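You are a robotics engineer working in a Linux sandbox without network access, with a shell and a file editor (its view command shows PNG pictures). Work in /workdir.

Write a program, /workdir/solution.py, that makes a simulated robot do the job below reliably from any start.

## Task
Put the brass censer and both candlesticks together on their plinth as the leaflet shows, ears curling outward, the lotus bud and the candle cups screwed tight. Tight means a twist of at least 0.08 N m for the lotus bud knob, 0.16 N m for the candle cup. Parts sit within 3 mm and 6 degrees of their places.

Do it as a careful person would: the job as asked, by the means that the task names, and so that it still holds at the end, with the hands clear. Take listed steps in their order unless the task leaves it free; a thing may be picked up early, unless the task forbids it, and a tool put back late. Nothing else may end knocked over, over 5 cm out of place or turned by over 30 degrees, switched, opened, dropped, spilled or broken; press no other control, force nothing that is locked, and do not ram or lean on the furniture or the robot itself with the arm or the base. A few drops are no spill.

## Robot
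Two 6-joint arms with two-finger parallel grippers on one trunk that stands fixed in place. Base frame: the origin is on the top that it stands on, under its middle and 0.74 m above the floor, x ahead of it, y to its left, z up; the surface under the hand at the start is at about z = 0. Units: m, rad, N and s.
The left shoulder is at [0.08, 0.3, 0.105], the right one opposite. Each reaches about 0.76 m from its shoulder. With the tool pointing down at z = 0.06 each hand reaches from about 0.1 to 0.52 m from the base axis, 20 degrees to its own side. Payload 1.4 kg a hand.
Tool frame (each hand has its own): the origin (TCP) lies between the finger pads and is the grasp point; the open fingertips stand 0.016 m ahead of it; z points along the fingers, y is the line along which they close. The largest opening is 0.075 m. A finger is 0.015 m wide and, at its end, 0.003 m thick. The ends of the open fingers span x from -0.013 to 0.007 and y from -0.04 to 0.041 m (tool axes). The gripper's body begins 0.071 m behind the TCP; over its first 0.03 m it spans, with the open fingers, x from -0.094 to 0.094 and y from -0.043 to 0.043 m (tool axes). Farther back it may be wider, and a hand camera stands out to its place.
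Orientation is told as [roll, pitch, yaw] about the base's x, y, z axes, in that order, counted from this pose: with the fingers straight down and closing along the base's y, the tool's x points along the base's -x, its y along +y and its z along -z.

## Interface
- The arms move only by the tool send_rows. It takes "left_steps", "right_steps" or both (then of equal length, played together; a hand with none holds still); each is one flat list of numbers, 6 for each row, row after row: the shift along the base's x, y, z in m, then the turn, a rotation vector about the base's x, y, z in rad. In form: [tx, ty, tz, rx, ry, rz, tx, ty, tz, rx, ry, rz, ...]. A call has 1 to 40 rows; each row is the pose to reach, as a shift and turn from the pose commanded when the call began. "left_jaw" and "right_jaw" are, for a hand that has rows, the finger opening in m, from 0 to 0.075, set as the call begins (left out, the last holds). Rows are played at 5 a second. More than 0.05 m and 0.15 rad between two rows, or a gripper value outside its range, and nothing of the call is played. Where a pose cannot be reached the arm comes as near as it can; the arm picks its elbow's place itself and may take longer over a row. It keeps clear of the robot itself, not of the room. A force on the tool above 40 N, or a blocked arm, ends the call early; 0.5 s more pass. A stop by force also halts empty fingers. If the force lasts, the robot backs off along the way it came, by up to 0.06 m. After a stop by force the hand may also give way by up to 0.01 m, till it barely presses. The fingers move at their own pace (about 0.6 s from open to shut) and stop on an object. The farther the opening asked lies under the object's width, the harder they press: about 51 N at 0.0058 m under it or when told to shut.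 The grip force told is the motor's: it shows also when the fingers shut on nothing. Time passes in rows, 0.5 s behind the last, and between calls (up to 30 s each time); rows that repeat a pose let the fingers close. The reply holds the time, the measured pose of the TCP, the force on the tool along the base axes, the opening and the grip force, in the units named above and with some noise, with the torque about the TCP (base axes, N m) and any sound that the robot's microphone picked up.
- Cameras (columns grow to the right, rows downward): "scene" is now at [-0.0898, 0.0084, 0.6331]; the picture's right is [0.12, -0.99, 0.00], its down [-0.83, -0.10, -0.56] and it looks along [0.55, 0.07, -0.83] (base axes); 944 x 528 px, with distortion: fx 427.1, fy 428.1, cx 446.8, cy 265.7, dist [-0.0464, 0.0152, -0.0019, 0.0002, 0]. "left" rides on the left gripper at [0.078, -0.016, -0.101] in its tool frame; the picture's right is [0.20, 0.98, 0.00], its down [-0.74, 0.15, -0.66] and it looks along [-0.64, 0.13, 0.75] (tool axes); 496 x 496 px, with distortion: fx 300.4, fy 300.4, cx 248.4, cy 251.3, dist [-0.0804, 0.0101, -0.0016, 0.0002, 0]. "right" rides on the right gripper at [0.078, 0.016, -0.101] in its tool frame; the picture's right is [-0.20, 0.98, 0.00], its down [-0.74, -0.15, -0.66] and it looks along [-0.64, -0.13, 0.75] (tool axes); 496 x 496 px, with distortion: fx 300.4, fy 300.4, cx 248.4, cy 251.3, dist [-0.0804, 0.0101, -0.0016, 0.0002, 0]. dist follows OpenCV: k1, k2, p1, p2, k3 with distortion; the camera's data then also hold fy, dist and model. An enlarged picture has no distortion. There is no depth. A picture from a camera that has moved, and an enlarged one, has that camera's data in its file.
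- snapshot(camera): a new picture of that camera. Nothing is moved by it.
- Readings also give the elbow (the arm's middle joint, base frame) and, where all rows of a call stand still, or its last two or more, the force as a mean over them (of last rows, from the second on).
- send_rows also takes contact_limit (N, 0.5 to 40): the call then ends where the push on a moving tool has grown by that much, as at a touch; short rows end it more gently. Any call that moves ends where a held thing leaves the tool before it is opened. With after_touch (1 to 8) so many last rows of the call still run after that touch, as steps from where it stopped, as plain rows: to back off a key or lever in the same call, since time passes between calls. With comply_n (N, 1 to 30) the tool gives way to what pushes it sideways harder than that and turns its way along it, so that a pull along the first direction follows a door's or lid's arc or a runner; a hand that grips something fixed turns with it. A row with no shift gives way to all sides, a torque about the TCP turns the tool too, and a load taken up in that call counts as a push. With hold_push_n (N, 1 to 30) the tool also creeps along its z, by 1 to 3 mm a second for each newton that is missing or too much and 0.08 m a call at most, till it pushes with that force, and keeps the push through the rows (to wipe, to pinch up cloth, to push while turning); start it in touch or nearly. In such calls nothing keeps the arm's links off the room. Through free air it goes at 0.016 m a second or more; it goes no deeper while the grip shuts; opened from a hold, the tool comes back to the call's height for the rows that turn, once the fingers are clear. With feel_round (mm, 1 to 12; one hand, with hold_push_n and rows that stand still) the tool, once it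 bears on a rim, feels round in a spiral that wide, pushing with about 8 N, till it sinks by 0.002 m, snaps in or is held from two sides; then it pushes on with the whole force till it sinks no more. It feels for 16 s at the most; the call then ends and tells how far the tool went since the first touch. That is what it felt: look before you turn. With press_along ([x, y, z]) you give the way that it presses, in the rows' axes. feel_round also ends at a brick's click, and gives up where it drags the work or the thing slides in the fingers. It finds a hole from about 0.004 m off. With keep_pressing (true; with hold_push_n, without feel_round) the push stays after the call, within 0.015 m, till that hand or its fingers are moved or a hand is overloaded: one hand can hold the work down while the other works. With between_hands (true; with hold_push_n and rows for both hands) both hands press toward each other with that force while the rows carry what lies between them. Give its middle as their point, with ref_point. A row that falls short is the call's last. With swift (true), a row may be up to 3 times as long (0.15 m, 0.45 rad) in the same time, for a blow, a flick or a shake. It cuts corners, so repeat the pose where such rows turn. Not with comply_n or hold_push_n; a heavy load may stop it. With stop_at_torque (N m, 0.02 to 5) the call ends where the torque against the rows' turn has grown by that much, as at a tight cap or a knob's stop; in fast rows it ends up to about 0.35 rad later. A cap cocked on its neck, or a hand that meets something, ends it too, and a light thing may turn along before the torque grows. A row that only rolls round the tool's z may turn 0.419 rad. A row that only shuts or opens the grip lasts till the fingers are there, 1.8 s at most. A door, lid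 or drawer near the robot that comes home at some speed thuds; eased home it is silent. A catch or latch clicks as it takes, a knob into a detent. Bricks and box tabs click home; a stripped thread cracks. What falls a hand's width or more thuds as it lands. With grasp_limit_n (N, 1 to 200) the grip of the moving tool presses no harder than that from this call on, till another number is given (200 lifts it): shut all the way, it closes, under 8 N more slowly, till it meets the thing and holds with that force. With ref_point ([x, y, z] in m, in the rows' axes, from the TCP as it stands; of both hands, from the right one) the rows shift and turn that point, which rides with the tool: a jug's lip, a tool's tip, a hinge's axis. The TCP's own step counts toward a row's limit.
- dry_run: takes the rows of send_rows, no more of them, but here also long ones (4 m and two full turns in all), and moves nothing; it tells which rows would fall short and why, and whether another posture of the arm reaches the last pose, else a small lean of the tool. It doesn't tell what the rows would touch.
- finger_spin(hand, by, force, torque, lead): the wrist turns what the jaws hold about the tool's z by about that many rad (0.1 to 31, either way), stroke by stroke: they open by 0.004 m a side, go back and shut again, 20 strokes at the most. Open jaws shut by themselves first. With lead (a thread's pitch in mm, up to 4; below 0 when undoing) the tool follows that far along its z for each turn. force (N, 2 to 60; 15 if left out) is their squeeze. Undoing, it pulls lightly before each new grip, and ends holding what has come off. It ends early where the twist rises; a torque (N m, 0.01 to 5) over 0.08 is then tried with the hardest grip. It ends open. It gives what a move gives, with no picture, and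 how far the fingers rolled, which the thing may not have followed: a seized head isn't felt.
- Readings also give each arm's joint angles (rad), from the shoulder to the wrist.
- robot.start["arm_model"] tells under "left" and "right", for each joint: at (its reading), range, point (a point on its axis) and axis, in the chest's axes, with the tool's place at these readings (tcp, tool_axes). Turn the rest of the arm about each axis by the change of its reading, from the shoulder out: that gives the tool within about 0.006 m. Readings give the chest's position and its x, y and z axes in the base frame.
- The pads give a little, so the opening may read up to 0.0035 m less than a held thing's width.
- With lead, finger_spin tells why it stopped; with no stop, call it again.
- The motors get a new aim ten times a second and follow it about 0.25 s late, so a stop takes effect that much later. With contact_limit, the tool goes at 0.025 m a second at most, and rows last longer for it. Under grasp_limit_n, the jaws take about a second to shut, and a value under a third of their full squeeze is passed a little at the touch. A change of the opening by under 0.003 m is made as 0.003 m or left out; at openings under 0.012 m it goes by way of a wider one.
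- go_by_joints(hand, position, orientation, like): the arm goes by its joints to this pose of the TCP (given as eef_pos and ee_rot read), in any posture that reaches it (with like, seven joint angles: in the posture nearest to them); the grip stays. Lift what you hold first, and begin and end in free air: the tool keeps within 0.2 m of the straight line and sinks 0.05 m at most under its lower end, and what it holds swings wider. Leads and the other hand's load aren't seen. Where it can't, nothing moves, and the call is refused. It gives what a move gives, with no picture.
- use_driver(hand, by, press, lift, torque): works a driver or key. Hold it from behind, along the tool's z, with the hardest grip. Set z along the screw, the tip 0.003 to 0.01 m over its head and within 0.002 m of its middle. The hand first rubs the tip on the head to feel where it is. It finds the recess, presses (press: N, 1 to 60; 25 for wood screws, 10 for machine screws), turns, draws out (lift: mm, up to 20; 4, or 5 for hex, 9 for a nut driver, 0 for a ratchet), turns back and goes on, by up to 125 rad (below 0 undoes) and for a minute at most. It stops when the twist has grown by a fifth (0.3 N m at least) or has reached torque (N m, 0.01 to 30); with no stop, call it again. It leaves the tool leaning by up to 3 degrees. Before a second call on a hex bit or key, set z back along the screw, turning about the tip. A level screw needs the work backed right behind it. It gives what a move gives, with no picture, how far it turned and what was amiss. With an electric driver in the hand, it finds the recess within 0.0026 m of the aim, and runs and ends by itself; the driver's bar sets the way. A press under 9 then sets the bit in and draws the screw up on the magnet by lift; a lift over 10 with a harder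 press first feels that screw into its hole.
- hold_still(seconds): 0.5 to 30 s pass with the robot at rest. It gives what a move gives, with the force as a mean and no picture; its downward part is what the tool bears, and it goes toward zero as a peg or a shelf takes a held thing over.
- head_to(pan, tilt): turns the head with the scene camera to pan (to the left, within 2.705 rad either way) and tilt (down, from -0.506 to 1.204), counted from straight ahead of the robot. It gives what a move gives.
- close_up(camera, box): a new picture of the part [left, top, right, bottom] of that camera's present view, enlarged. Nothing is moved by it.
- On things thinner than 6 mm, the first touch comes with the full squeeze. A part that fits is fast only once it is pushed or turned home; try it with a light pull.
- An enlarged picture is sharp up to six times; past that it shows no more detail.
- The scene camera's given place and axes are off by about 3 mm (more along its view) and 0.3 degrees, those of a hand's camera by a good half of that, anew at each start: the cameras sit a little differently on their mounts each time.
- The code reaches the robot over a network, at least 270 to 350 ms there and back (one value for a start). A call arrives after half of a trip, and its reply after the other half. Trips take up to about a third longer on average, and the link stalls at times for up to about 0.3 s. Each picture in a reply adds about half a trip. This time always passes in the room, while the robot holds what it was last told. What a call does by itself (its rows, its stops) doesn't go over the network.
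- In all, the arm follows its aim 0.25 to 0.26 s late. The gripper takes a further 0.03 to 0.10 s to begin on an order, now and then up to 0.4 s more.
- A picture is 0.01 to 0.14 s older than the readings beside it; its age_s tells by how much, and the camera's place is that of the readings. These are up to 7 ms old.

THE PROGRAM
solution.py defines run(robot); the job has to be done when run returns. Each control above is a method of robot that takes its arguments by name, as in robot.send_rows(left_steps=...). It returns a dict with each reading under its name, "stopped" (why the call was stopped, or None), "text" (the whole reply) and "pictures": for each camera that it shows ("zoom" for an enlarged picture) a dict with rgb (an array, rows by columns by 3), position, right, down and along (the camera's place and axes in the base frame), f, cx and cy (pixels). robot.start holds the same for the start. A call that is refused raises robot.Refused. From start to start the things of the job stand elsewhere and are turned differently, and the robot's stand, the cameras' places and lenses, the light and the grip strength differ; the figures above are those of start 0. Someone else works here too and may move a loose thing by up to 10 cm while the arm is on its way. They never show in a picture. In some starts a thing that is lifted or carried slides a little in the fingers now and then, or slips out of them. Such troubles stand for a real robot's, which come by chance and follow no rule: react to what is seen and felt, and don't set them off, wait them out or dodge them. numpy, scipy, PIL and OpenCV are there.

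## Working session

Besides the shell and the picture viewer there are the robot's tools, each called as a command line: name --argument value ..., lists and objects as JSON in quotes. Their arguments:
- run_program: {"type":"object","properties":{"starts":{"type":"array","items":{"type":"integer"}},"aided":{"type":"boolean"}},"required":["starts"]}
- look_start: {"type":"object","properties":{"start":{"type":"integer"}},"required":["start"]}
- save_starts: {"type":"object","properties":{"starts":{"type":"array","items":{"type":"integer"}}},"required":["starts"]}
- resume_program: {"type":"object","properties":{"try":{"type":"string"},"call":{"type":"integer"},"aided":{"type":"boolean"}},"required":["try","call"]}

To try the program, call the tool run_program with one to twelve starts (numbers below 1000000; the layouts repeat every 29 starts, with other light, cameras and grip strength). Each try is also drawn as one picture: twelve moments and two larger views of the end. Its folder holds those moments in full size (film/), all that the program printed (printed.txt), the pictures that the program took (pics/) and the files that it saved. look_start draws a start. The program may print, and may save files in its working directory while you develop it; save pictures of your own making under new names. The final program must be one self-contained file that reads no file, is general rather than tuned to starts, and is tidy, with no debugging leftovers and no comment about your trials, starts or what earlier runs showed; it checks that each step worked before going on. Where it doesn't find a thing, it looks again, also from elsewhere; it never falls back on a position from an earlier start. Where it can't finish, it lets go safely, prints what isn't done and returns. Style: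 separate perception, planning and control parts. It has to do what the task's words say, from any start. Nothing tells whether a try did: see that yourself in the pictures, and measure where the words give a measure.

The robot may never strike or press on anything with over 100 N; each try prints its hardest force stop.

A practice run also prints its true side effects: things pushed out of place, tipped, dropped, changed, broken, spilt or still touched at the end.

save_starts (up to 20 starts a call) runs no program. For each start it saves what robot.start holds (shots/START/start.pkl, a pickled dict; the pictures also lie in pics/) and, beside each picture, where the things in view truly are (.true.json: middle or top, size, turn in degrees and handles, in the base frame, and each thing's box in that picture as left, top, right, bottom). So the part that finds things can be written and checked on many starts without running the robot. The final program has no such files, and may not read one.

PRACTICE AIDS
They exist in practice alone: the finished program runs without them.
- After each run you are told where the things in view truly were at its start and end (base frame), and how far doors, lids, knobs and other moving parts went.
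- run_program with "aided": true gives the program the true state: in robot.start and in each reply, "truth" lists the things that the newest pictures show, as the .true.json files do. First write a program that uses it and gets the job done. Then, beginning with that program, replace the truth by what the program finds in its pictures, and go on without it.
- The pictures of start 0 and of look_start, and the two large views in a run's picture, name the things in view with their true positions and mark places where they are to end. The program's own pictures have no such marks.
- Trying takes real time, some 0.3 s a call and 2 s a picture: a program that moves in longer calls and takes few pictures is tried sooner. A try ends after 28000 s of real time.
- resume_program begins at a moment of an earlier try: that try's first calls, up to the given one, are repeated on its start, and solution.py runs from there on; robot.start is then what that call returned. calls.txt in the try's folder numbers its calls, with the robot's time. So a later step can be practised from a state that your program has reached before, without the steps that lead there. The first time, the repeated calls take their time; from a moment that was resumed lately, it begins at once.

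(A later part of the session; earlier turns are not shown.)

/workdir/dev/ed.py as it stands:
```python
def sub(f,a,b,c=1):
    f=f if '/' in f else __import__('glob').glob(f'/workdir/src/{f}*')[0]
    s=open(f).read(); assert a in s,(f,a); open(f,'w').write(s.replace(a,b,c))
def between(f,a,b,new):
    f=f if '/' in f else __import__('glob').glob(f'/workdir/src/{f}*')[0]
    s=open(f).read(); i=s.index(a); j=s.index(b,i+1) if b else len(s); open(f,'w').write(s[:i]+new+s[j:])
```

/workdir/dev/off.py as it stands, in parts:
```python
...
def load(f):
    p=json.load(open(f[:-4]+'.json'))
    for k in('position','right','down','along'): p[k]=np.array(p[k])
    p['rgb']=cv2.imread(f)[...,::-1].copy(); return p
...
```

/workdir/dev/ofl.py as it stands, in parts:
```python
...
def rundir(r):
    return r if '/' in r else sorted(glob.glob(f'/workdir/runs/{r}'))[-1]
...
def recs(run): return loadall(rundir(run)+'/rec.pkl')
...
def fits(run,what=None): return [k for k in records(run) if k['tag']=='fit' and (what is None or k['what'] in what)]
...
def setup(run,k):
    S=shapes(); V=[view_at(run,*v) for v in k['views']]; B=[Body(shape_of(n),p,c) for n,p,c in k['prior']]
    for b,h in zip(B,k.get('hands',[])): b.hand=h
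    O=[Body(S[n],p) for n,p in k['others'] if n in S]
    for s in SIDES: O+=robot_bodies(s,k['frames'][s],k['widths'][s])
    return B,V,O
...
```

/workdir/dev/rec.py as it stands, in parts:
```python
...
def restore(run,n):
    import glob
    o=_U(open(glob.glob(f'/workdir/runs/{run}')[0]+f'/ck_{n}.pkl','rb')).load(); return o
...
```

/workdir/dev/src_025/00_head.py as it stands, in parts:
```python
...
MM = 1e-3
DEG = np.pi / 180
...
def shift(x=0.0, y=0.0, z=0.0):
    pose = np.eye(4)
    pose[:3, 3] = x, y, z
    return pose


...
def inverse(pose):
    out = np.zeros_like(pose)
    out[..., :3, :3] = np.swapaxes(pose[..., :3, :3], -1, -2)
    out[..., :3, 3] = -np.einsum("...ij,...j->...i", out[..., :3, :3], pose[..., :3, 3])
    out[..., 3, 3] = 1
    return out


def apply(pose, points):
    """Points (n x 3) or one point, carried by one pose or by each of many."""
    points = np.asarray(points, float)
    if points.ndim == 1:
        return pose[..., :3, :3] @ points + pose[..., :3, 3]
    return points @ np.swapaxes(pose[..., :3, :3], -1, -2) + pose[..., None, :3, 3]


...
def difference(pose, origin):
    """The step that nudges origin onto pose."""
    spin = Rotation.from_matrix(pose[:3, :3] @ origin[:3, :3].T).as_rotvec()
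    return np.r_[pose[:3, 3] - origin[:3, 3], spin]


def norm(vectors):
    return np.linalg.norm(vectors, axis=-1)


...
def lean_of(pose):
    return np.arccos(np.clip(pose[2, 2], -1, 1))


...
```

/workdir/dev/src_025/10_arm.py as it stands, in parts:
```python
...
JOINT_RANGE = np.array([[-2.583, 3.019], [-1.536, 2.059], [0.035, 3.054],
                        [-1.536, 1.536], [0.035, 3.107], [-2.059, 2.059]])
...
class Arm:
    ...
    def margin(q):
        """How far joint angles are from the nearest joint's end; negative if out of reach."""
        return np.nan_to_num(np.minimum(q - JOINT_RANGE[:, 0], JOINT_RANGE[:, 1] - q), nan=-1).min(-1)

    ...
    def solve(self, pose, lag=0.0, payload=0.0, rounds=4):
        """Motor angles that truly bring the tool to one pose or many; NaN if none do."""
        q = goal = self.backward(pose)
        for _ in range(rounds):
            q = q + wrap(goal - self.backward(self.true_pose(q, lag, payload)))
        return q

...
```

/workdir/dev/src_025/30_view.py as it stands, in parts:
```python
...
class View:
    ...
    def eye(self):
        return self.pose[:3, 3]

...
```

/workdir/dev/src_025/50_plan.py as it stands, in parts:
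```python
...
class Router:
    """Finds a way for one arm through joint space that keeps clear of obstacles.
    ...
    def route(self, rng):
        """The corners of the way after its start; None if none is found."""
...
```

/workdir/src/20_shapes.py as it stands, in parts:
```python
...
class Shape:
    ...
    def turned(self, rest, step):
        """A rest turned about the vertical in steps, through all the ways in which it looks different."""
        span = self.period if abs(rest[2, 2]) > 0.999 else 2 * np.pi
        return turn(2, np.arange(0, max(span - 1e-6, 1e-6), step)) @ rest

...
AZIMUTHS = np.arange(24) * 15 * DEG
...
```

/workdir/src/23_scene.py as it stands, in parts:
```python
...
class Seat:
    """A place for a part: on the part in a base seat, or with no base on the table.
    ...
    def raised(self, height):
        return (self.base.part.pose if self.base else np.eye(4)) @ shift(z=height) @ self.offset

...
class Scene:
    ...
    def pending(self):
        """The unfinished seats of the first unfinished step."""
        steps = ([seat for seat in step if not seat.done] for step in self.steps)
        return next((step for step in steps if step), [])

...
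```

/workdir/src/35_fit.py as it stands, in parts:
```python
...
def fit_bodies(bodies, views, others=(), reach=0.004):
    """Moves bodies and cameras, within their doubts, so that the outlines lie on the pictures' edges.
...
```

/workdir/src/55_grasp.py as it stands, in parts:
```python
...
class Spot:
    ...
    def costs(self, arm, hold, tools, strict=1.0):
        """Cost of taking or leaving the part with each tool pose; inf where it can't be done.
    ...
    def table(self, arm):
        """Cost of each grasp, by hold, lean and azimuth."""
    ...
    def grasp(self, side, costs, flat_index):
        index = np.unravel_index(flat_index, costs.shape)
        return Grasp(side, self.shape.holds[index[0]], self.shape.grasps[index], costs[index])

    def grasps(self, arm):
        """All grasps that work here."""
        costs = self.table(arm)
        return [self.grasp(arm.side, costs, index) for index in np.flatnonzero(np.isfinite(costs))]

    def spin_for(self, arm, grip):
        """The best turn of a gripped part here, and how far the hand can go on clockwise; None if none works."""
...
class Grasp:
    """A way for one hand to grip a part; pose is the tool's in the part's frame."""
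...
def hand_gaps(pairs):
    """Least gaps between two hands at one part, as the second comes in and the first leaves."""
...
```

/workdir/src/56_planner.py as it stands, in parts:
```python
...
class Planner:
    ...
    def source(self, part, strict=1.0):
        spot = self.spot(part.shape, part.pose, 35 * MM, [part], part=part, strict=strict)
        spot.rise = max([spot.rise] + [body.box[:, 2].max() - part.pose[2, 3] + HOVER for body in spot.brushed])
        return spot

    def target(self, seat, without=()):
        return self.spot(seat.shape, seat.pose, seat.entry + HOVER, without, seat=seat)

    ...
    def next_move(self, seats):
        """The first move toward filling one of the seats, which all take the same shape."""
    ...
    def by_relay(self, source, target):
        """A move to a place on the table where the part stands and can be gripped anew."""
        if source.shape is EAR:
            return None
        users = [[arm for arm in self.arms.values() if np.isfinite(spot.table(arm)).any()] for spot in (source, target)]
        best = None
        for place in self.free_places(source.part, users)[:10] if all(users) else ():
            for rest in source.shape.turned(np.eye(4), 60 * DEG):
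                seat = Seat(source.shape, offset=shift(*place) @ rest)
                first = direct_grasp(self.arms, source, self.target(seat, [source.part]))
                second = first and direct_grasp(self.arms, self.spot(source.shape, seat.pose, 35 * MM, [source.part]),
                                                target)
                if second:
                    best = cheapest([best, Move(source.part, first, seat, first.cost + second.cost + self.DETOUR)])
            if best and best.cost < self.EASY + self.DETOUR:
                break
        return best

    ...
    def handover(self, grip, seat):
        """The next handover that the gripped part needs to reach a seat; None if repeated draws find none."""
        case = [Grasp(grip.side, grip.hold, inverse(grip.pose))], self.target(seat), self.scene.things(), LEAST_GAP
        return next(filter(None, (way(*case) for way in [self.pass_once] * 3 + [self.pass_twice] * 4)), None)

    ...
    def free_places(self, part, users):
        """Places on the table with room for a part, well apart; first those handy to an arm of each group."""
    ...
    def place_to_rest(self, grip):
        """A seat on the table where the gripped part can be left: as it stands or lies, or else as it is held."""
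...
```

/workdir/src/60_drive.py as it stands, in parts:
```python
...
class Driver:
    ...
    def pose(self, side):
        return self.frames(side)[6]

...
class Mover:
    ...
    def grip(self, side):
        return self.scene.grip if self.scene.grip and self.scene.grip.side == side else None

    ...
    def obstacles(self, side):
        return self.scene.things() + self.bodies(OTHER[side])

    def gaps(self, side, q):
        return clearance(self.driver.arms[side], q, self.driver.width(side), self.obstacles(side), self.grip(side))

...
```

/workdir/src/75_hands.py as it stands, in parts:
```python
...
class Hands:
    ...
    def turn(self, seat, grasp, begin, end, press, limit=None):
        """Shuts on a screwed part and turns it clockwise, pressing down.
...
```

```bash
cd /workdir && sed -n '/^def waypoints_between/,$p' src/50_plan.py | grep -v '^$'; cat > /tmp/rel.py <<'EOF'
exec(open('/workdir/dev/ofl.py').read())
import collections
base={'fluted stem':'foot','drip pan':'foot','plain neck':'foot','candle cup':'foot','censer lid':'bowl','lotus bud':'lid','censer bowl':'stand'}
out=[]
for d in sorted(glob.glob('/workdir/runs/025_start*'))[int(sys.argv[1])::2]:
    TR={r['n']:r['reply'].get('truth') or [] for r in recs(d)}; seen=set()
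    for k in fits(d,['grip']):
        nm=k['prior'][0][0]
        if k['n'] in seen or len(k['prior'])<2 or nm not in base: continue
        seen.add(k['n']); T=[t for n in range(k['n']-3,k['n']+1) for t in TR[n]]
        def near(name,p,r):
            c=[np.array(t['centre']) for t in T if name in t['name'] and norm(np.array(t['centre'])[:2]-p[:2])<r]
            return c[-1] if c else None
        a=near(nm,k['post'][0][:3,3],0.02); b=near(base[nm],k['post'][1][:3,3],0.012)
        if a is None or b is None: continue
        row=[]
        for f,g in ((1,1),(2,1),(4,1),(2,1.5)):
            B,V,O=setup(d,k)
            for v,dd in zip(V,k['doubts']): v.doubt=dd*(f*f if v.camera=='scene' else 1)
            B[1].doubt=B[1].doubt*g*g
            fit_bodies(B,V,O,4*MM); row.append(np.r_[((B[0].middle-B[1].pose[:3,3])-(a-b))[:2]/MM,B[0].support,B[1].support])
        old=((apply(k['post'][0],B[0].shape.middle)-k['post'][1][:3,3])-(a-b))[:2]/MM
        out.append((d[-7:],k['n'],nm,np.array(row),old,k['support']))
pickle.dump(out,open(f'/tmp/rel{sys.argv[1]}.pkl','wb'))
EOF
export OMP_NUM_THREADS=1 OPENBLAS_NUM_THREADS=1; python3 /tmp/rel.py 0 & python3 /tmp/rel.py 1; wait; python3 - <<'EOF'
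import pickle,numpy as np
R=pickle.load(open('/tmp/rel0.pkl','rb'))+pickle.load(open('/tmp/rel1.pkl','rb')); A=np.array([r[3] for r in R]); print(len(R))
e=np.linalg.norm([r[4] for r in R],axis=1); print('old',np.sqrt((e**2).mean()).round(2),np.percentile(e,[50,90,97]).round(2),np.mean([r[5] for r in R],0).round(3))
for i in range(4):
    e=np.linalg.norm(A[:,i,:2],axis=1); print(i,np.sqrt((e**2).mean()).round(2),np.percentile(e,[50,90,97]).round(2),A[:,i,2:].mean(0).round(3))
EOF
```

```text
def waypoints_between(arm, ends, count, wildness, rng):
    """Random postures, most of them above the ends of a way or above the way itself."""
    share = np.clip(rng.uniform(-0.7, 1.7, (count * 3, 1)), 0, 1)
    tools = arm.forward(ends[0] + share * (ends[1] - ends[0]))
    lift = rng.uniform(0.1, 1, count * 3)
    tools[:, 2, 3] += lift * np.maximum(0.2 + 0.12 * wildness - tools[:, 2, 3], 0.1 * wildness)
    outward = tools[:, :2, 3] - arm.base[:2]
    inward = np.maximum(norm(outward) - 0.22, 0) * np.maximum(rng.uniform(-1, 1, count * 3), 0) * min(2 * wildness, 1)
    tools[:, :2, 3] += rng.normal(size=(count * 3, 2)) * 0.03 * wildness - unit(outward) * inward[:, None]
    q = arm.backward(tools)
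    q[:, 3] = np.minimum(q[:, 3], JOINT_RANGE[3, 1] - 0.12)
    q[:, 3] -= rng.uniform(0, 0.4 * wildness, count * 3) * rng.integers(0, 2, count * 3)
    return q[arm.margin(q) > 0.08][:count]
279
old 1.07 [0.72 1.53 2.56] [0.789 0.777]
0 1.09 [0.72 1.54 2.6 ] [0.789 0.777]
1 1.09 [0.72 1.56 2.59] [0.789 0.778]
2 1.09 [0.73 1.56 2.57] [0.789 0.778]
3 1.1 [0.7  1.61 2.58] [0.789 0.779]
```

```bash
cd /workdir && sed -n '/^class Router/,/^def waypoints_near/p' src/50_plan.py | grep -v '^$'; cat > /tmp/h.py <<'EOF'
exec(open('/workdir/dev/ofl.py').read())
J=restore('025_start1',386); J.scene.grip.hold.give=1.2
g=J.scene.grip; arm=J.driver.arms['right']; seat=J.planner.place_to_rest(g); print(seat.pose[:3,3],J.move.seat.pose[:3,3],J.move.tries)
spin,_=J.planner.target(seat).spin_for(arm,g); goal=arm.solve(seat.raised(0.026)@turn(2,spin)@inverse(g.pose),0.0,0.05)
print('q',J.driver.q['right'],goal,J.mover.gaps('right',np.array([J.driver.q['right'],goal])))
for i in range(6):
    t=time.time(); r=Router(arm,J.driver.q['right'],goal,0.024,J.mover.obstacles('right'),g,0.0).route(J.mover.rng); print(None if r is None else len(r),round(time.time()-t,1))
tg=J.planner.target(J.move.seat); print(tg.costs(arm,g.hold,tg.pose@turn(2,AZIMUTHS)@inverse(g.pose),strict=0.4).round(1))
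print(mm:=(difference(inverse(g.pose),J.move.grasp.pose)/np.repeat([MM,DEG],3)).round(1))
EOF
python3 /tmp/h.py
```

```text
class Router:
    """Finds a way for one arm through joint space that keeps clear of obstacles.
    If both ends have the hand above floor, it stays there all the way.
    """
    ROUNDS = ((22 * MM, 0, 0), (22 * MM, 50, 0.5), (16 * MM, 60, 1), (13 * MM, 60, 1), (10 * MM, 80, 1.5), (7 * MM, 120, 2))
    def __init__(self, arm, start, goal, width, obstacles, grip=None, floor=0.0):
        self.arm, self.grip, self.ends = arm, grip, np.array([start, goal])
        floor *= clearance(arm, self.ends, width, [], grip, floor=floor).min() > 0.01
        self.gaps = lambda q: clearance(arm, q, width, obstacles, grip, floor=floor)
        self.end_gaps, self.end_points = self.gaps(self.ends), arm.forward(self.ends)[:, :3, 3]
    def clear(self, q, wanted):
        """Which postures keep the wanted gap; less will do near the two ends."""
        away = norm(self.arm.forward(q)[:, None, :3, 3] - self.end_points)
        return self.gaps(q) >= np.minimum(wanted, (0.8 * self.end_gaps - MM + 0.15 * away).min(1))
    def clear_lines(self, starts, ends, wanted):
        """Which straight ways are clear; each is tried ever more finely."""
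        good, pieces = np.ones(len(starts), bool), 2
        lengths = (abs(ends - starts) * JOINT_WEIGHTS).sum(1)
        while len(live := np.flatnonzero(good & (lengths > 0.007 * pieces))):
            shares = np.arange(1, pieces, 2)[:, None, None] / pieces
            q = starts[live] + shares * (ends - starts)[live]
            good[live] = self.clear(q.reshape(-1, 6), wanted).reshape(q.shape[:2]).all(0)
            pieces *= 2
        return good
    def lengths(self, nodes):
        """Cost of the way between any two postures; tipping a heavy load counts too."""
        lengths = norm((nodes[:, None] - nodes) * JOINT_WEIGHTS) + 0.03
        if self.grip:
            downs = (self.arm.forward(nodes) @ self.grip.pose)[:, 2, :3]
            tipping = np.minimum(norm(downs - downs[0]), norm(downs - downs[1])) * self.grip.part.shape.mass
            lengths += tipping[:, None] + tipping
        return lengths
    def route(self, rng):
        """The corners of the way after its start; None if none is found."""
        nodes, good = self.ends, np.zeros((2, 2), bool)
        for wanted, count, wildness in self.ROUNDS:
            fresh = np.r_[waypoints_between(self.arm, self.ends, count, wildness, rng),
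                          waypoints_near(self.arm, self.ends, count // 3, rng)]
            nodes = np.r_[nodes, fresh[self.clear(fresh, wanted)]] if len(fresh) else nodes
            lengths, good = self.lengths(nodes), np.pad(good, (0, len(nodes) - len(good)))
            tried = good | np.eye(len(nodes), dtype=bool)
            for attempt in range(5):
                far, before = dijkstra(sparse.csr_matrix(lengths * good), indices=[0, 1], return_predecessors=True)
                guess = np.where(np.isfinite(far), far, lengths[:2] + 1)
                through = guess[0][:, None] + lengths + guess[1]
                through[tried | (np.isinf(far[0])[:, None] & np.isinf(far[1]))] = np.inf
                order = np.argsort(through, axis=None)[:70]
                first, second = np.unravel_index(order[through.flat[order] < far[0, 1]], through.shape)
                if attempt == 4 or not len(first):
                    break
                tried[first, second] = tried[second, first] = True
                good[first, second] = good[second, first] = self.clear_lines(nodes[first], nodes[second], wanted)
            if np.isfinite(far[0, 1]):
                route = [before[1, 0]]
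                while route[-1] != 1:
                    route.append(before[1, route[-1]])
                return nodes[route]
        return None
def waypoints_near(arm, postures, count, rng):
[0.1133 0.0649 0.0104] [ 0.2821 -0.1553  0.1685] 2
q [-1.0342 -0.3043  2.3832  0.6785  1.6165 -0.1434] [ 1.2828  0.3835  1.6851  1.062   1.124  -1.6288] [0.0372 0.0108]
3 1.5
3 0.3
3 0.3
3 0.3
3 0.3
None 2.0
[inf inf inf inf inf inf inf inf inf inf inf inf 0.8 inf inf inf inf inf 0.7 inf inf inf inf inf]
[-0.8  0.4 -0.1 -0.6 -0.6 -0.1]
```

```bash
cd /workdir && cat > /tmp/h.py <<'EOF'
exec(open('/workdir/dev/ofl.py').read())
J=restore('025_start1',386)
g=J.scene.grip; arm=J.driver.arms['right']; tg=J.planner.target(J.move.seat)
for nm,P in (('held',inverse(g.pose)),('planned',J.move.grasp.pose)):
    tools=tg.pose@turn(2,AZIMUTHS)@P; print(nm,tg.costs(arm,g.hold,tools,strict=0.4).round(1))
    for st,(poses,op) in enumerate([(tools,True),(shift(z=tg.rise)@tools,False),(tools@shift(z=-0.02),True)]):
        q=arm.solve(poses,rounds=2); print('  margin',arm.margin(q).round(2)[8:22]); print('  gap',(tg.gaps(arm,np.nan_to_num(q),g.hold,op)/MM).round(0)[8:22]) if st==0 else 0
q=arm.solve(tools,rounds=2); print(q[11:20].round(2)); print(JOINT_RANGE.T)
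print(tg.table(arm)[0].min(1).round(1))
EOF
python3 /tmp/h.py; grep -n "def solve" -A22 src/10_arm.py; grep -n "def backward" -A28 src/10_arm.py
```

```text
held [inf inf inf inf inf inf inf inf inf inf inf inf 0.8 inf inf inf inf inf 0.7 inf inf inf inf inf]
  margin [-0.54 -0.37 -0.17  0.1   0.39 -0.15 -0.63 -1.02 -0.78 -0.35  0.17  0.29 -0.03 -0.26]
  gap [-1. -1. 16. 24. 22. 20. 20. 20. 22. 23. 18.  1. -1. -1.]
  margin [-0.6  -0.43 -0.23  0.03  0.38 -0.15 -0.63 -1.02 -0.78 -0.35  0.17  0.22 -0.09 -0.32]
  margin [-0.63 -0.45 -0.26 -0.03  0.27  0.01 -0.53 -1.   -0.72 -0.22  0.35  0.13 -0.14 -0.35]
planned [inf inf inf inf inf inf inf inf inf inf inf inf 1.1 inf inf inf inf inf 0.7 inf inf inf inf inf]
  margin [-0.55 -0.38 -0.18  0.08  0.39 -0.15 -0.64 -1.03 -0.77 -0.35  0.18  0.29 -0.03 -0.26]
  gap [ 1. -1. 16. 24. 22. 21. 21. 20. 22. 24. 18.  1. -1. -1.]
  margin [-0.61 -0.44 -0.24  0.02  0.37 -0.15 -0.64 -1.03 -0.77 -0.35  0.18  0.22 -0.09 -0.32]
  margin [-0.64 -0.46 -0.27 -0.04  0.26  0.02 -0.53 -1.01 -0.72 -0.21  0.36  0.13 -0.14 -0.35]
[[ 1.25  0.06  2.02  1.45  2.59 -1.21]
 [ 1.27 -0.23  2.26  1.1   2.63 -1.67]
 [ 1.23 -0.57  2.5   0.74  2.55 -2.21]
 [ 1.08 -0.88  2.66  0.53  2.29 -2.7 ]
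 [ 0.73 -1.07  2.72  0.47  1.78 -3.09]
 [ 0.3  -1.02  2.71  0.48  1.18  2.83]
 [ 0.02 -0.78  2.61  0.58  0.76  2.41]
 [-0.09 -0.44  2.42  0.86  0.57  1.88]
 [-0.1  -0.12  2.18  1.25  0.54  1.34]]
[[-2.583 -1.536  0.035 -1.536  0.035 -2.059]
 [ 3.019  2.059  3.054  1.536  3.107  2.059]]
[inf inf inf inf inf inf inf inf inf inf inf inf inf inf inf inf inf inf inf 3.4 1.  0.7 0.6 0.6 0.7 0.7 0.8 1.1 inf inf inf inf inf inf inf inf]
126:    def solve(self, pose, lag=0.0, payload=0.0, rounds=4):
127-        """Motor angles that truly bring the tool to one pose or many; NaN if none do."""
128-        q = goal = self.backward(pose)
129-        for _ in range(rounds):
130-            q = q + wrap(goal - self.backward(self.true_pose(q, lag, payload)))
131-        return q
132-
133-    def error_jacobian(self, q, lag, point):
134-        """Step of a point on the tool for each of the error terms."""
135-        frames = self.true_frames(q, lag)
136-        columns = []
137-        for parent, link in zip([np.eye(4)] + frames[:6], self.true_links):
138-            frame = parent @ link
139-            axes = parent[:3, :3].T
140-            columns += [np.c_[axes, np.zeros((3, 3))], np.c_[np.cross(axes, point - frame[:3, 3]), axes]]
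141-        by_joint = self.jacobian(q, point).T
142-        columns += [by_joint * term[:, None] for term in self.load_terms(q, lag, 0.0)]
143-        return np.vstack(columns).T
144-
145-
63:    def backward(self, pose):
64-        """Joint angles for one pose or many; NaN where the arm is too short."""
65-        wrist = apply(pose, [-HAND_OFFSET, 0, -HAND]) - self.base
66-        heading = np.arctan2(wrist[..., 1], wrist[..., 0])
67-        local = turn(2, -heading) @ pose
68-        pitch = np.arctan2(local[..., 0, 2], local[..., 2, 2]) % (2 * np.pi)
69-        sway = np.arcsin(np.clip(-local[..., 1, 2], -1, 1))
70-        rest = turn(0, -sway) @ turn(1, -pitch) @ local
71-        out = norm(wrist[..., :2]) - SHOULDER_OFFSET - WRIST * np.sin(pitch)
72-        up = wrist[..., 2] - WRIST * np.cos(pitch)
73-        forearm = np.hypot(FOREARM, FOREARM_RISE)
74-        cosine = (out ** 2 + up ** 2 - UPPER_ARM ** 2 - forearm ** 2) / (2 * UPPER_ARM * forearm)
75-        bend = np.where(abs(cosine) < 0.985, np.arccos(np.clip(cosine, -1, 1)), np.nan)
76-        shoulder = np.arctan2(out, up) - np.arctan2(forearm * np.sin(bend), UPPER_ARM + forearm * cosine)
77-        elbow = bend + np.arctan2(FOREARM_RISE, FOREARM)
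78-        roll = np.arctan2(rest[..., 1, 0], rest[..., 0, 0])
79-        return np.stack([heading, shoulder, elbow, pitch - shoulder - elbow, sway, roll], -1) * self.senses + self.zeros
80-
81-    @staticmethod
82-    def margin(q):
83-        """How far joint angles are from the nearest joint's end; negative if out of reach."""
84-        return np.nan_to_num(np.minimum(q - JOINT_RANGE[:, 0], JOINT_RANGE[:, 1] - q), nan=-1).min(-1)
85-
86-    def joint_lines(self, frames):
87-        axes = np.stack([f[..., :3, a] * s for f, a, s in zip(frames, JOINT_AXES, self.senses)], -2)
88-        return axes, np.stack([f[..., :3, 3] for f in frames[:6]], -2)
89-
90-    def jacobian(self, q, point=None):
91-        """Step of the tool (or of a point on it) for each joint's turn, 6 x 6."""
```

```bash
cd /workdir && cat > /tmp/h.py <<'EOF'
exec(open('/workdir/dev/ofl.py').read())
def cks(run): return sorted(int(f.split('_')[-1][:-4]) for f in glob.glob(rundir(run)+'/ck_*.pkl'))
for run,n in (('025_start1',386),('025_start11',[c for c in cks('025_start11') if c>=int(sys.argv[1])][0])):
    J=restore(run,n); g=J.scene.grip
    if not g: print(run,n,'no grip'); continue
    for i in range(3):
        t=time.time(); h=J.planner.handover(g,J.move.seat); print(run,n,g.part.shape.name,g.part.shape.holds.index(g.hold),h and (round(h.cost,1),g.part.shape.holds.index(h.taking.hold),hand_gaps([(h.giving,h.taking)]).round(4)),round(time.time()-t))
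    t=time.time(); s=J.planner.place_to_rest(g); print(s.pose[:3,3],round(lean_of(s.pose)/DEG),round(time.time()-t))
EOF
grep -E "TROUBLE|SET DOWN|HANDOVER|MOVE.*ear" runs/025_start11/log.txt | cut -c1-120 | head; python3 /tmp/h.py $(grep -m1 "no place" runs/025_start11/log.txt | sed 's/\[\([0-9]*\) .*/\1/')
```

```text
[303 470s] SET DOWN [0.242 0.067 0.01 ]
[480 876s] MOVE censer ear [ 0.115 -0.443  0.005] right 0 8 1.4 (True, array([ 0.254, -0.152,  0.095]))
[519 940s] MOVE censer ear [ 0.159 -0.454  0.005] right 2 15 1.3 (True, array([ 0.245, -0.257,  0.095]))
[536 971s] HANDOVER 8.3 0 [0.351 0.082 0.313]
[552 1002s] HANDOVER 7.5 5 [ 0.233 -0.029  0.235]
[561 1027s] TROUBLE the fingers have not shut on the censer ear
[564 1032s] TROUBLE there is no place to set the censer ear down
[571 1044s] TROUBLE there is no place to set the censer ear down
[578 1057s] TROUBLE there is no place to set the censer ear down
[585 1070s] TROUBLE there is no place to set the censer ear down
025_start1 386 lotus bud 0 None 11
025_start1 386 lotus bud 0 None 10
025_start1 386 lotus bud 0 None 10
[0.118  0.0726 0.0104] 85 1
025_start11 564 censer ear 0 (np.float64(9.0), 5, array([0.0057])) 0
025_start11 564 censer ear 0 (np.float64(8.5), 5, array([0.0057])) 0
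025_start11 564 censer ear 0 (np.float64(8.7), 5, array([0.0057])) 0
[0.224  0.0357 0.0059] 91 11
```

```bash
cd /workdir && cat > /tmp/h.py <<'EOF'
exec(open('/workdir/dev/ofl.py').read())
J=restore('025_start1',386); g=J.scene.grip; tg=J.planner.target(J.move.seat)
print('move cost',J.move.cost,[(s,int(np.isfinite(tg.table(a)).sum()),tg.table(a).min().round(1)) for s,a in J.driver.arms.items()])
for P in (inverse(g.pose),J.move.grasp.pose):
    pairs=[(Grasp('right',g.hold,P),t) for t in tg.grasps(J.driver.arms['left'])]; G=hand_gaps(pairs); print(len(pairs),np.sort(G)[::-1][:10].round(4))
J=restore('025_start1',372)
for i in range(2):
    t=time.time(); m=J.planner.next_move(J.scene.pending()); print(m.grasp.side,round(np.arccos(-m.grasp.pose[2,2])/DEG),m.grasp.cost,m.cost,bool(m.seat.base),m.seat.pose[:3,3],round(time.time()-t))
EOF
python3 /tmp/h.py
```

```text
move cost 14.342741970177954 [('left', 144, np.float64(0.6)), ('right', 216, np.float64(0.6))]
144 [0.0039 0.0039 0.0039 0.0039 0.0025 0.0025 0.0025 0.0025 0.0025 0.0025]
144 [0.0039 0.0039 0.0039 0.0039 0.0039 0.0039 0.0025 0.0025 0.0025 0.0025]
right 82 1.3093126838707165 14.480607486484738 True [ 0.2821 -0.1553  0.1685] 11
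right 68 1.1160604423970828 14.389439066317118 True [ 0.2821 -0.1553  0.1685] 11
```

```bash
cd /workdir && python3 - <<'EOF'
exec(open('/workdir/dev/ed.py').read())
sub('56','''        """A move to a place on the table where the part stands and can be gripped anew."""''','''        """A move to a place on the table where the part stands, or lies as now, and can be gripped anew."""''')
sub('56','''        best = None
        for place in self.free_places(source.part, users)[:10] if all(users) else ():
            for rest in source.shape.turned(np.eye(4), 60 * DEG):
                seat = Seat(source.shape, offset=shift(*place) @ rest)
''','''        lying = [rest for rest in source.shape.rests if abs(rest[2, 2] - source.pose[2, 2]) < 0.1 < 1 - abs(rest[2, 2])]
        places, best = self.free_places(source.part, users)[:10] if all(users) else (), None
        for rest, place in itertools.product([np.eye(4)] + lying[:1], places):
            for pose in source.shape.turned(rest, 60 * DEG):
                seat = Seat(source.shape, offset=shift(*place) @ pose)
''')
EOF
cat > /tmp/h.py <<'EOF'
exec(open('/workdir/dev/ofl.py').read())
J=restore('025_start1',372)
t=time.time(); m=J.planner.next_move(J.scene.pending()); print(m.grasp.side,round(np.arccos(-m.grasp.pose[2,2])/DEG),m.grasp.cost,m.cost,bool(m.seat.base),m.seat.pose[:3,3],round(lean_of(m.seat.pose)/DEG),round(time.time()-t))
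EOF
export OMP_NUM_THREADS=1 OPENBLAS_NUM_THREADS=1; python3 /tmp/h.py; (timeout 550 python3 dev/plan_test.py 11 25 13 > /tmp/a.txt 2>&1 & timeout 550 python3 dev/plan_test.py 27 2 4 > /tmp/b.txt 2>&1; wait); cut -c1-420 /tmp/a.txt /tmp/b.txt
```

```text
right 68 2.2673427691543924 7.4083610009751 False [0.138  0.1126 0.0104] 85 6
11 bud? ear:r23/1>l112h6/7>r23h0/4(8s) cup:l45/1[r135][r75] cup:r23/4[r105][r75] 30s
25 bud:r68/3R bud:r52/1[r120][r75] ear:r23/0>l112h6/7>r45h5/4(7s) cup:l38/1[r135][r75] cup? 28s
13 FOOT!take bud:r68/10!HAND!HAND!HAND!HAND[r120][r75](57s) stem? stem? cup:l45/1[l120][l75] cup:r38/1[r120][r75] 78s
27 bud:l75/3R bud:l52/1[l120][l75] ear:r8/2>l135h0/10>r45h2/8(9s) cup:l38/1[l135][l75] cup? 39s
2 bud:l52/2[l120][l75] ear:l15/1>r98h6/4>l15h1/2(15s) stem:r8/0>l135h1/4>r68h0/2(33s) PAN!take cup:l30/1[l120][l75] cup? 65s
4 bud:l38/2R bud:l38/1[l120][l75] ear:l23/1>r128h6/6>l30h0/3(10s) cup:l38/1[l120][l75] cup? 33s
```

```bash
cd /workdir && cat dev/plan_test.py | cut -c1-260
```

```text
exec(open('/workdir/dev/fit_test.py').read().split("if __name__")[0])
from off import things
ARMS={s:Arm(s) for s in SIDES}
def world(i):
    T=things(i); sc=Scene(); sc.loose=[body_of(t) for t in T if t['name'] in SH]; p=[t for t in T if 'plinth' in t['name']][0]
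    for b in sc.loose:
        if b.shape is EAR: b.pose=b.pose@shift(-0.0025)@turn(1,3*DEG); sc.fixtures+=post_under(b)
        if b.shape is KNOB: b.pose=standing(*b.middle[:2],0,np.arctan2(b.pose[1,2],b.pose[0,2]))@(lambda r:turn(2,-np.arctan2(r[1,2],r[0,2]))@r)(usual_rests(KNOB)[0])
    sc.plinth.part=Body(PLINTH,standing(*p['centre'][:2],0,np.radians(p['yaw'])))
    sc.fixtures.append(Body(Shape('leaflet',plate([(0,0),(160,285),(200,285),(250,0)],500)),shift(0.53,0.1)))
    sc.note_table(); return sc
import types
def log(*a): pass
def lean_deg(g): return round(np.arccos(-g.pose[2,2])/DEG)
def dry(job,verbose=False):
    sc,pl,ARMS=job.scene,job.planner,job.driver.arms; out=[]; n=0
    while (seats:=sc.pending()) and n<32:
        n+=1; sh=seats[0].shape; nm=sh.name.split()[-1]; t0=time.time()
        def force(seat):
            b=seat.part or next((b for b in sc.loose if b.shape is sh),None) or Body(sh,None); b.pose=seat.pose; sc.fill(seat,b); seat.tight=True
        if seats[0].part: seats[0].tight=True; continue
        if not any(b.shape is sh for b in sc.loose): out.append(nm+'?'); force(seats[0]); continue
        try: m=pl.next_move(seats)
        except Trouble as e: out.append(nm.upper()+'!take'); force(seats[0]); continue
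        g=m.grasp; tag=f"{nm}:{g.side[0]}{lean_deg(g)}/{g.cost:.0f}"
        if m.seat is None: out.append(nm.upper()+'!plan'); force(seats[0]); continue
        sc.forget(m.part); sc.grip=Grip(g.side,m.part,g.hold,inverse(g.pose))
        for k in range(4):
            if sp:=pl.target(m.seat).spin_for(ARMS[g.side],sc.grip): break
            h=pl.handover(sc.grip,m.seat)
            if not h: tag+='!HAND'; continue
            g=h.taking; tag+=f">{g.side[0]}{lean_deg(g)}h{sh.holds.index(g.hold)}/{h.cost:.0f}"; sc.grip=Grip(g.side,m.part,g.hold,inverse(g.pose))
        m.part.pose=m.seat.pose@turn(2,sp[0] if sp else 0); sc.fill(m.seat,m.part)
        if m.seat.base is None: tag+='R'
        if m.seat.twist:
            for P,L in((3,10),(16,5)):
                s=pl.stroke(m.seat,P,L); tag+=f"[{s.grasp.side[0]}{(s.begin-s.end)/DEG:.0f}]" if s else '[NONE]'
            m.seat.tight=True
        if time.time()-t0>6: tag+=f'({time.time()-t0:.0f}s)'
        if verbose or g.cost>6 or '[' in tag or 'R' in tag or '>' in tag or '!' in tag: out.append(tag)
    return ' '.join(out)
if __name__=='__main__':
  for i in map(int,sys.argv[1:]) if sys.argv[1:] else range(29):
    sc=world(i); t0=time.time()
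    job=types.SimpleNamespace(scene=sc,planner=Planner(ARMS,sc,np.random.default_rng(0)),driver=types.SimpleNamespace(arms=ARMS))
    print(i,dry(job),f'{time.time()-t0:.0f}s',flush=True)
```

```bash
cd /workdir && ls && ls dev src && wc -l src/*.py && cat dev/mk.sh && cat dev/few.py && cat dev/rec.py
```

```text
__pycache__
cache
dev
pics
runs
shots
solution.py
src
start0
dev:
an.py
an2.py
ba.py
cal_test.py
carve.py
carve_show.py
cov_stat.py
cov_test.py
e1.py
ed.py
few.py
fit_test.py
kin.py
lg.sh
lib.py
mk.sh
mont.py
off.py
ofl.py
plan_ck.py
plan_test.py
r1.py
rec.py
refine.py
s1.py
s2.py
s3.py
selfc.py
servo.py
sl.sh
slides.py
src_025
sv.py
t1.py
t2.py
t3.py
t4.py
t5.py
tour.py
tr.py

src:
00_head.py
10_arm.py
20_shapes.py
21_parts.py
22_hand.py
23_scene.py
30_view.py
35_fit.py
40_find.py
50_plan.py
55_grasp.py
56_planner.py
60_drive.py
70_look.py
75_hands.py
80_job.py
   125 src/00_head.py
   145 src/10_arm.py
   179 src/20_shapes.py
    65 src/21_parts.py
    57 src/22_hand.py
   172 src/23_scene.py
   293 src/30_view.py
   259 src/35_fit.py
   273 src/40_find.py
   153 src/50_plan.py
   230 src/55_grasp.py
   222 src/56_planner.py
   307 src/60_drive.py
   374 src/70_look.py
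   326 src/75_hands.py
   123 src/80_job.py
  3303 total
#!/bin/bash
cd /workdir; cat src/[0-8]*.py dev/rec.py "$@" > solution.py; python3 -m py_compile solution.py; date
Job.TRIES_FOR_A_STEP=9
import pickle, time, traceback
np.set_printoptions(precision=4,suppress=True,linewidth=200)
_LOG=open('log.txt','w')
_REC=None
def log(*a): print(f'[{_REC.n if _REC else 0} {_REC.clock if _REC else 0:.0f}s]',*a,file=_LOG,flush=True)
class Recorder:
    def __init__(s,robot):
        global _REC; _REC=s
        s._r=robot; s.start=robot.start; s.Refused=robot.Refused; s.n=0; s.f=open('rec.pkl','wb'); s.truth=robot.start.get('truth'); s.clock=0
    def __getattr__(s,name):
        def f(**k):
            r=getattr(s._r,name)(**k); s.n+=1; s.clock=r.get('clock',s.clock)
            if r.get('truth'): s.truth=r['truth']
            pickle.dump(dict(n=s.n,name=name,args=k,reply={a:b for a,b in r.items() if a!='pictures'},npic=len(r['pictures'])),s.f); s.f.flush()
            extra=[l for l in r['text'].split('\n') if not l.startswith(('left_','right_','chest','clock','head pan','truth')) and 'joints allow' not in l]
            if r['stopped'] or (extra and name not in('snapshot','close_up')): log(name,'STOPPED' if r['stopped'] else 'says',r['stopped'],extra)
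            return r
        return f
_VF=open('views.pkl','wb')
def keep(tag,view,**k):
    pickle.dump(dict(tag=tag,n=getattr(view,'n',_REC.n),camera=view.camera,pose=view.pose,q=view.q,lag=view.lag,**k),_VF); _VF.flush()
import io
_SHAPES=lambda:{s.name:s for s in list(PARTS)+[PLINTH,EAR_POST,POST]}
class _P(pickle.Pickler):
    def persistent_id(s,o):
        if isinstance(o,Shape) and o.name in _SHAPES(): return ('shape',o.name)
        if isinstance(o,Recorder): return ('robot',)
        if isinstance(o,Hold):
            for sh in PARTS:
                if o in sh.holds: return ('hold',sh.name,sh.holds.index(o))
        if isinstance(o,View): return ('none',)
        if isinstance(o,np.ndarray) and o.ndim==3 and o.dtype==np.uint8: return ('img',o.shape)
class _U(pickle.Unpickler):
    def find_class(s,m,n): return globals()[n] if m=='solution_x' else super().find_class(m,n)
    def persistent_load(s,p): return _SHAPES()[p[1]] if p[0]=='shape' else _SHAPES()[p[1]].holds[p[2]] if p[0]=='hold' else _REC if p[0]=='robot' else np.zeros(p[1],np.uint8) if p[0]=='img' else None
def checkpoint(o,tag=''):
    import sys,types
    m=sys.modules.setdefault('solution_x',types.ModuleType('solution_x'))
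    for k,c in list(globals().items()):
        if isinstance(c,type) and c.__module__==__name__ or isinstance(c,type) and c.__module__=='solution_x': c.__module__='solution_x'; setattr(m,k,c)
    log('CHECKPOINT',_REC.n,tag); f=open(f'ck_{_REC.n}.pkl','wb'); _P(f).dump(o); f.close()
def restore(run,n):
    import glob
    o=_U(open(glob.glob(f'/workdir/runs/{run}')[0]+f'/ck_{n}.pkl','rb')).load(); return o
def mm(step): return (np.array(step)/np.repeat([MM,DEG],3)).round(1)

_view_of=Driver.view_of
def _vo(s,picture,camera):
    v=_view_of(s,picture,camera); v.n=_REC.n; return v
Driver.view_of=_vo
def truth_error(b):
    c=[np.array(t['centre']) for t in _REC.truth or [] if b.shape.name in t['name']]
    if not c: return ''
    e=min((b.middle-p for p in c),key=norm)
    return f'ERR{(e/MM).round(1)}' if norm(e)<0.03 else ''
def log_fit(L,tag,bodies,views,fitted,prior,without,reach):
    d=L.driver; found=fit_bodies.found
    pri=[(([(p.corners,p.look,p.give,p.round) for p in n.pieces] if not isinstance(n,str) else n),p,c) for n,p,c in prior]
    pickle.dump(dict(tag='fit',what=tag,n=_REC.n,views=[(v.n,v.camera,v.pose) for v in views],doubts=[v.doubt for v in views],hands=[b.hand for b in bodies],prior=pri,post=[b.pose for b in bodies],support=[b.support for b in bodies],reach=reach,
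        others=[(b.shape.name,b.pose) for b in L.blockers([*bodies,*without]) if b.shape.look!='robot'],frames={s:d.frames(s) for s in SIDES},widths={s:d.width(s) for s in SIDES},gains=d.rig.gains),_VF); _VF.flush()
    def S(a): return np.array2string(a,separator=' ',max_line_width=200).replace('  ',' ').replace('  ',' ')
    log('  ',tag,' | '.join(f"{b.shape.name[-5:]} {S(mm(difference(b.pose,p[1])))} {b.support:.2f} "+','.join(f'{len(found[k][0])}:{found[k][1].mean():.2f}' for k in found if k[1]==i)+' '+truth_error(b) for i,(b,p) in enumerate(zip(bodies,prior))),
        *[f'cam{S(mm(difference(w.pose,v.pose))[:3])}' for v,w in zip(views,fitted) if v.camera!='scene'])
def after_survey(job):
    sc=job.scene; checkpoint(job,'survey')
    L=[b for b in sc.fixtures if b.shape.name=='leaflet']
    log('LEAFLET',[(b.pose[:3,3].round(3),round(yaw_of(b.pose)/DEG),b.shape.low.round(3),b.shape.high.round(3)) for b in L],'MISSING',[s.name for s in sc.missing()])
    if L and _REC.truth:
        P=apply(L[0].pose,L[0].shape.corners); job.lookout.face(P.mean(0),200); keep('leaflet',job.driver.close_up('scene',P,0.0))
```

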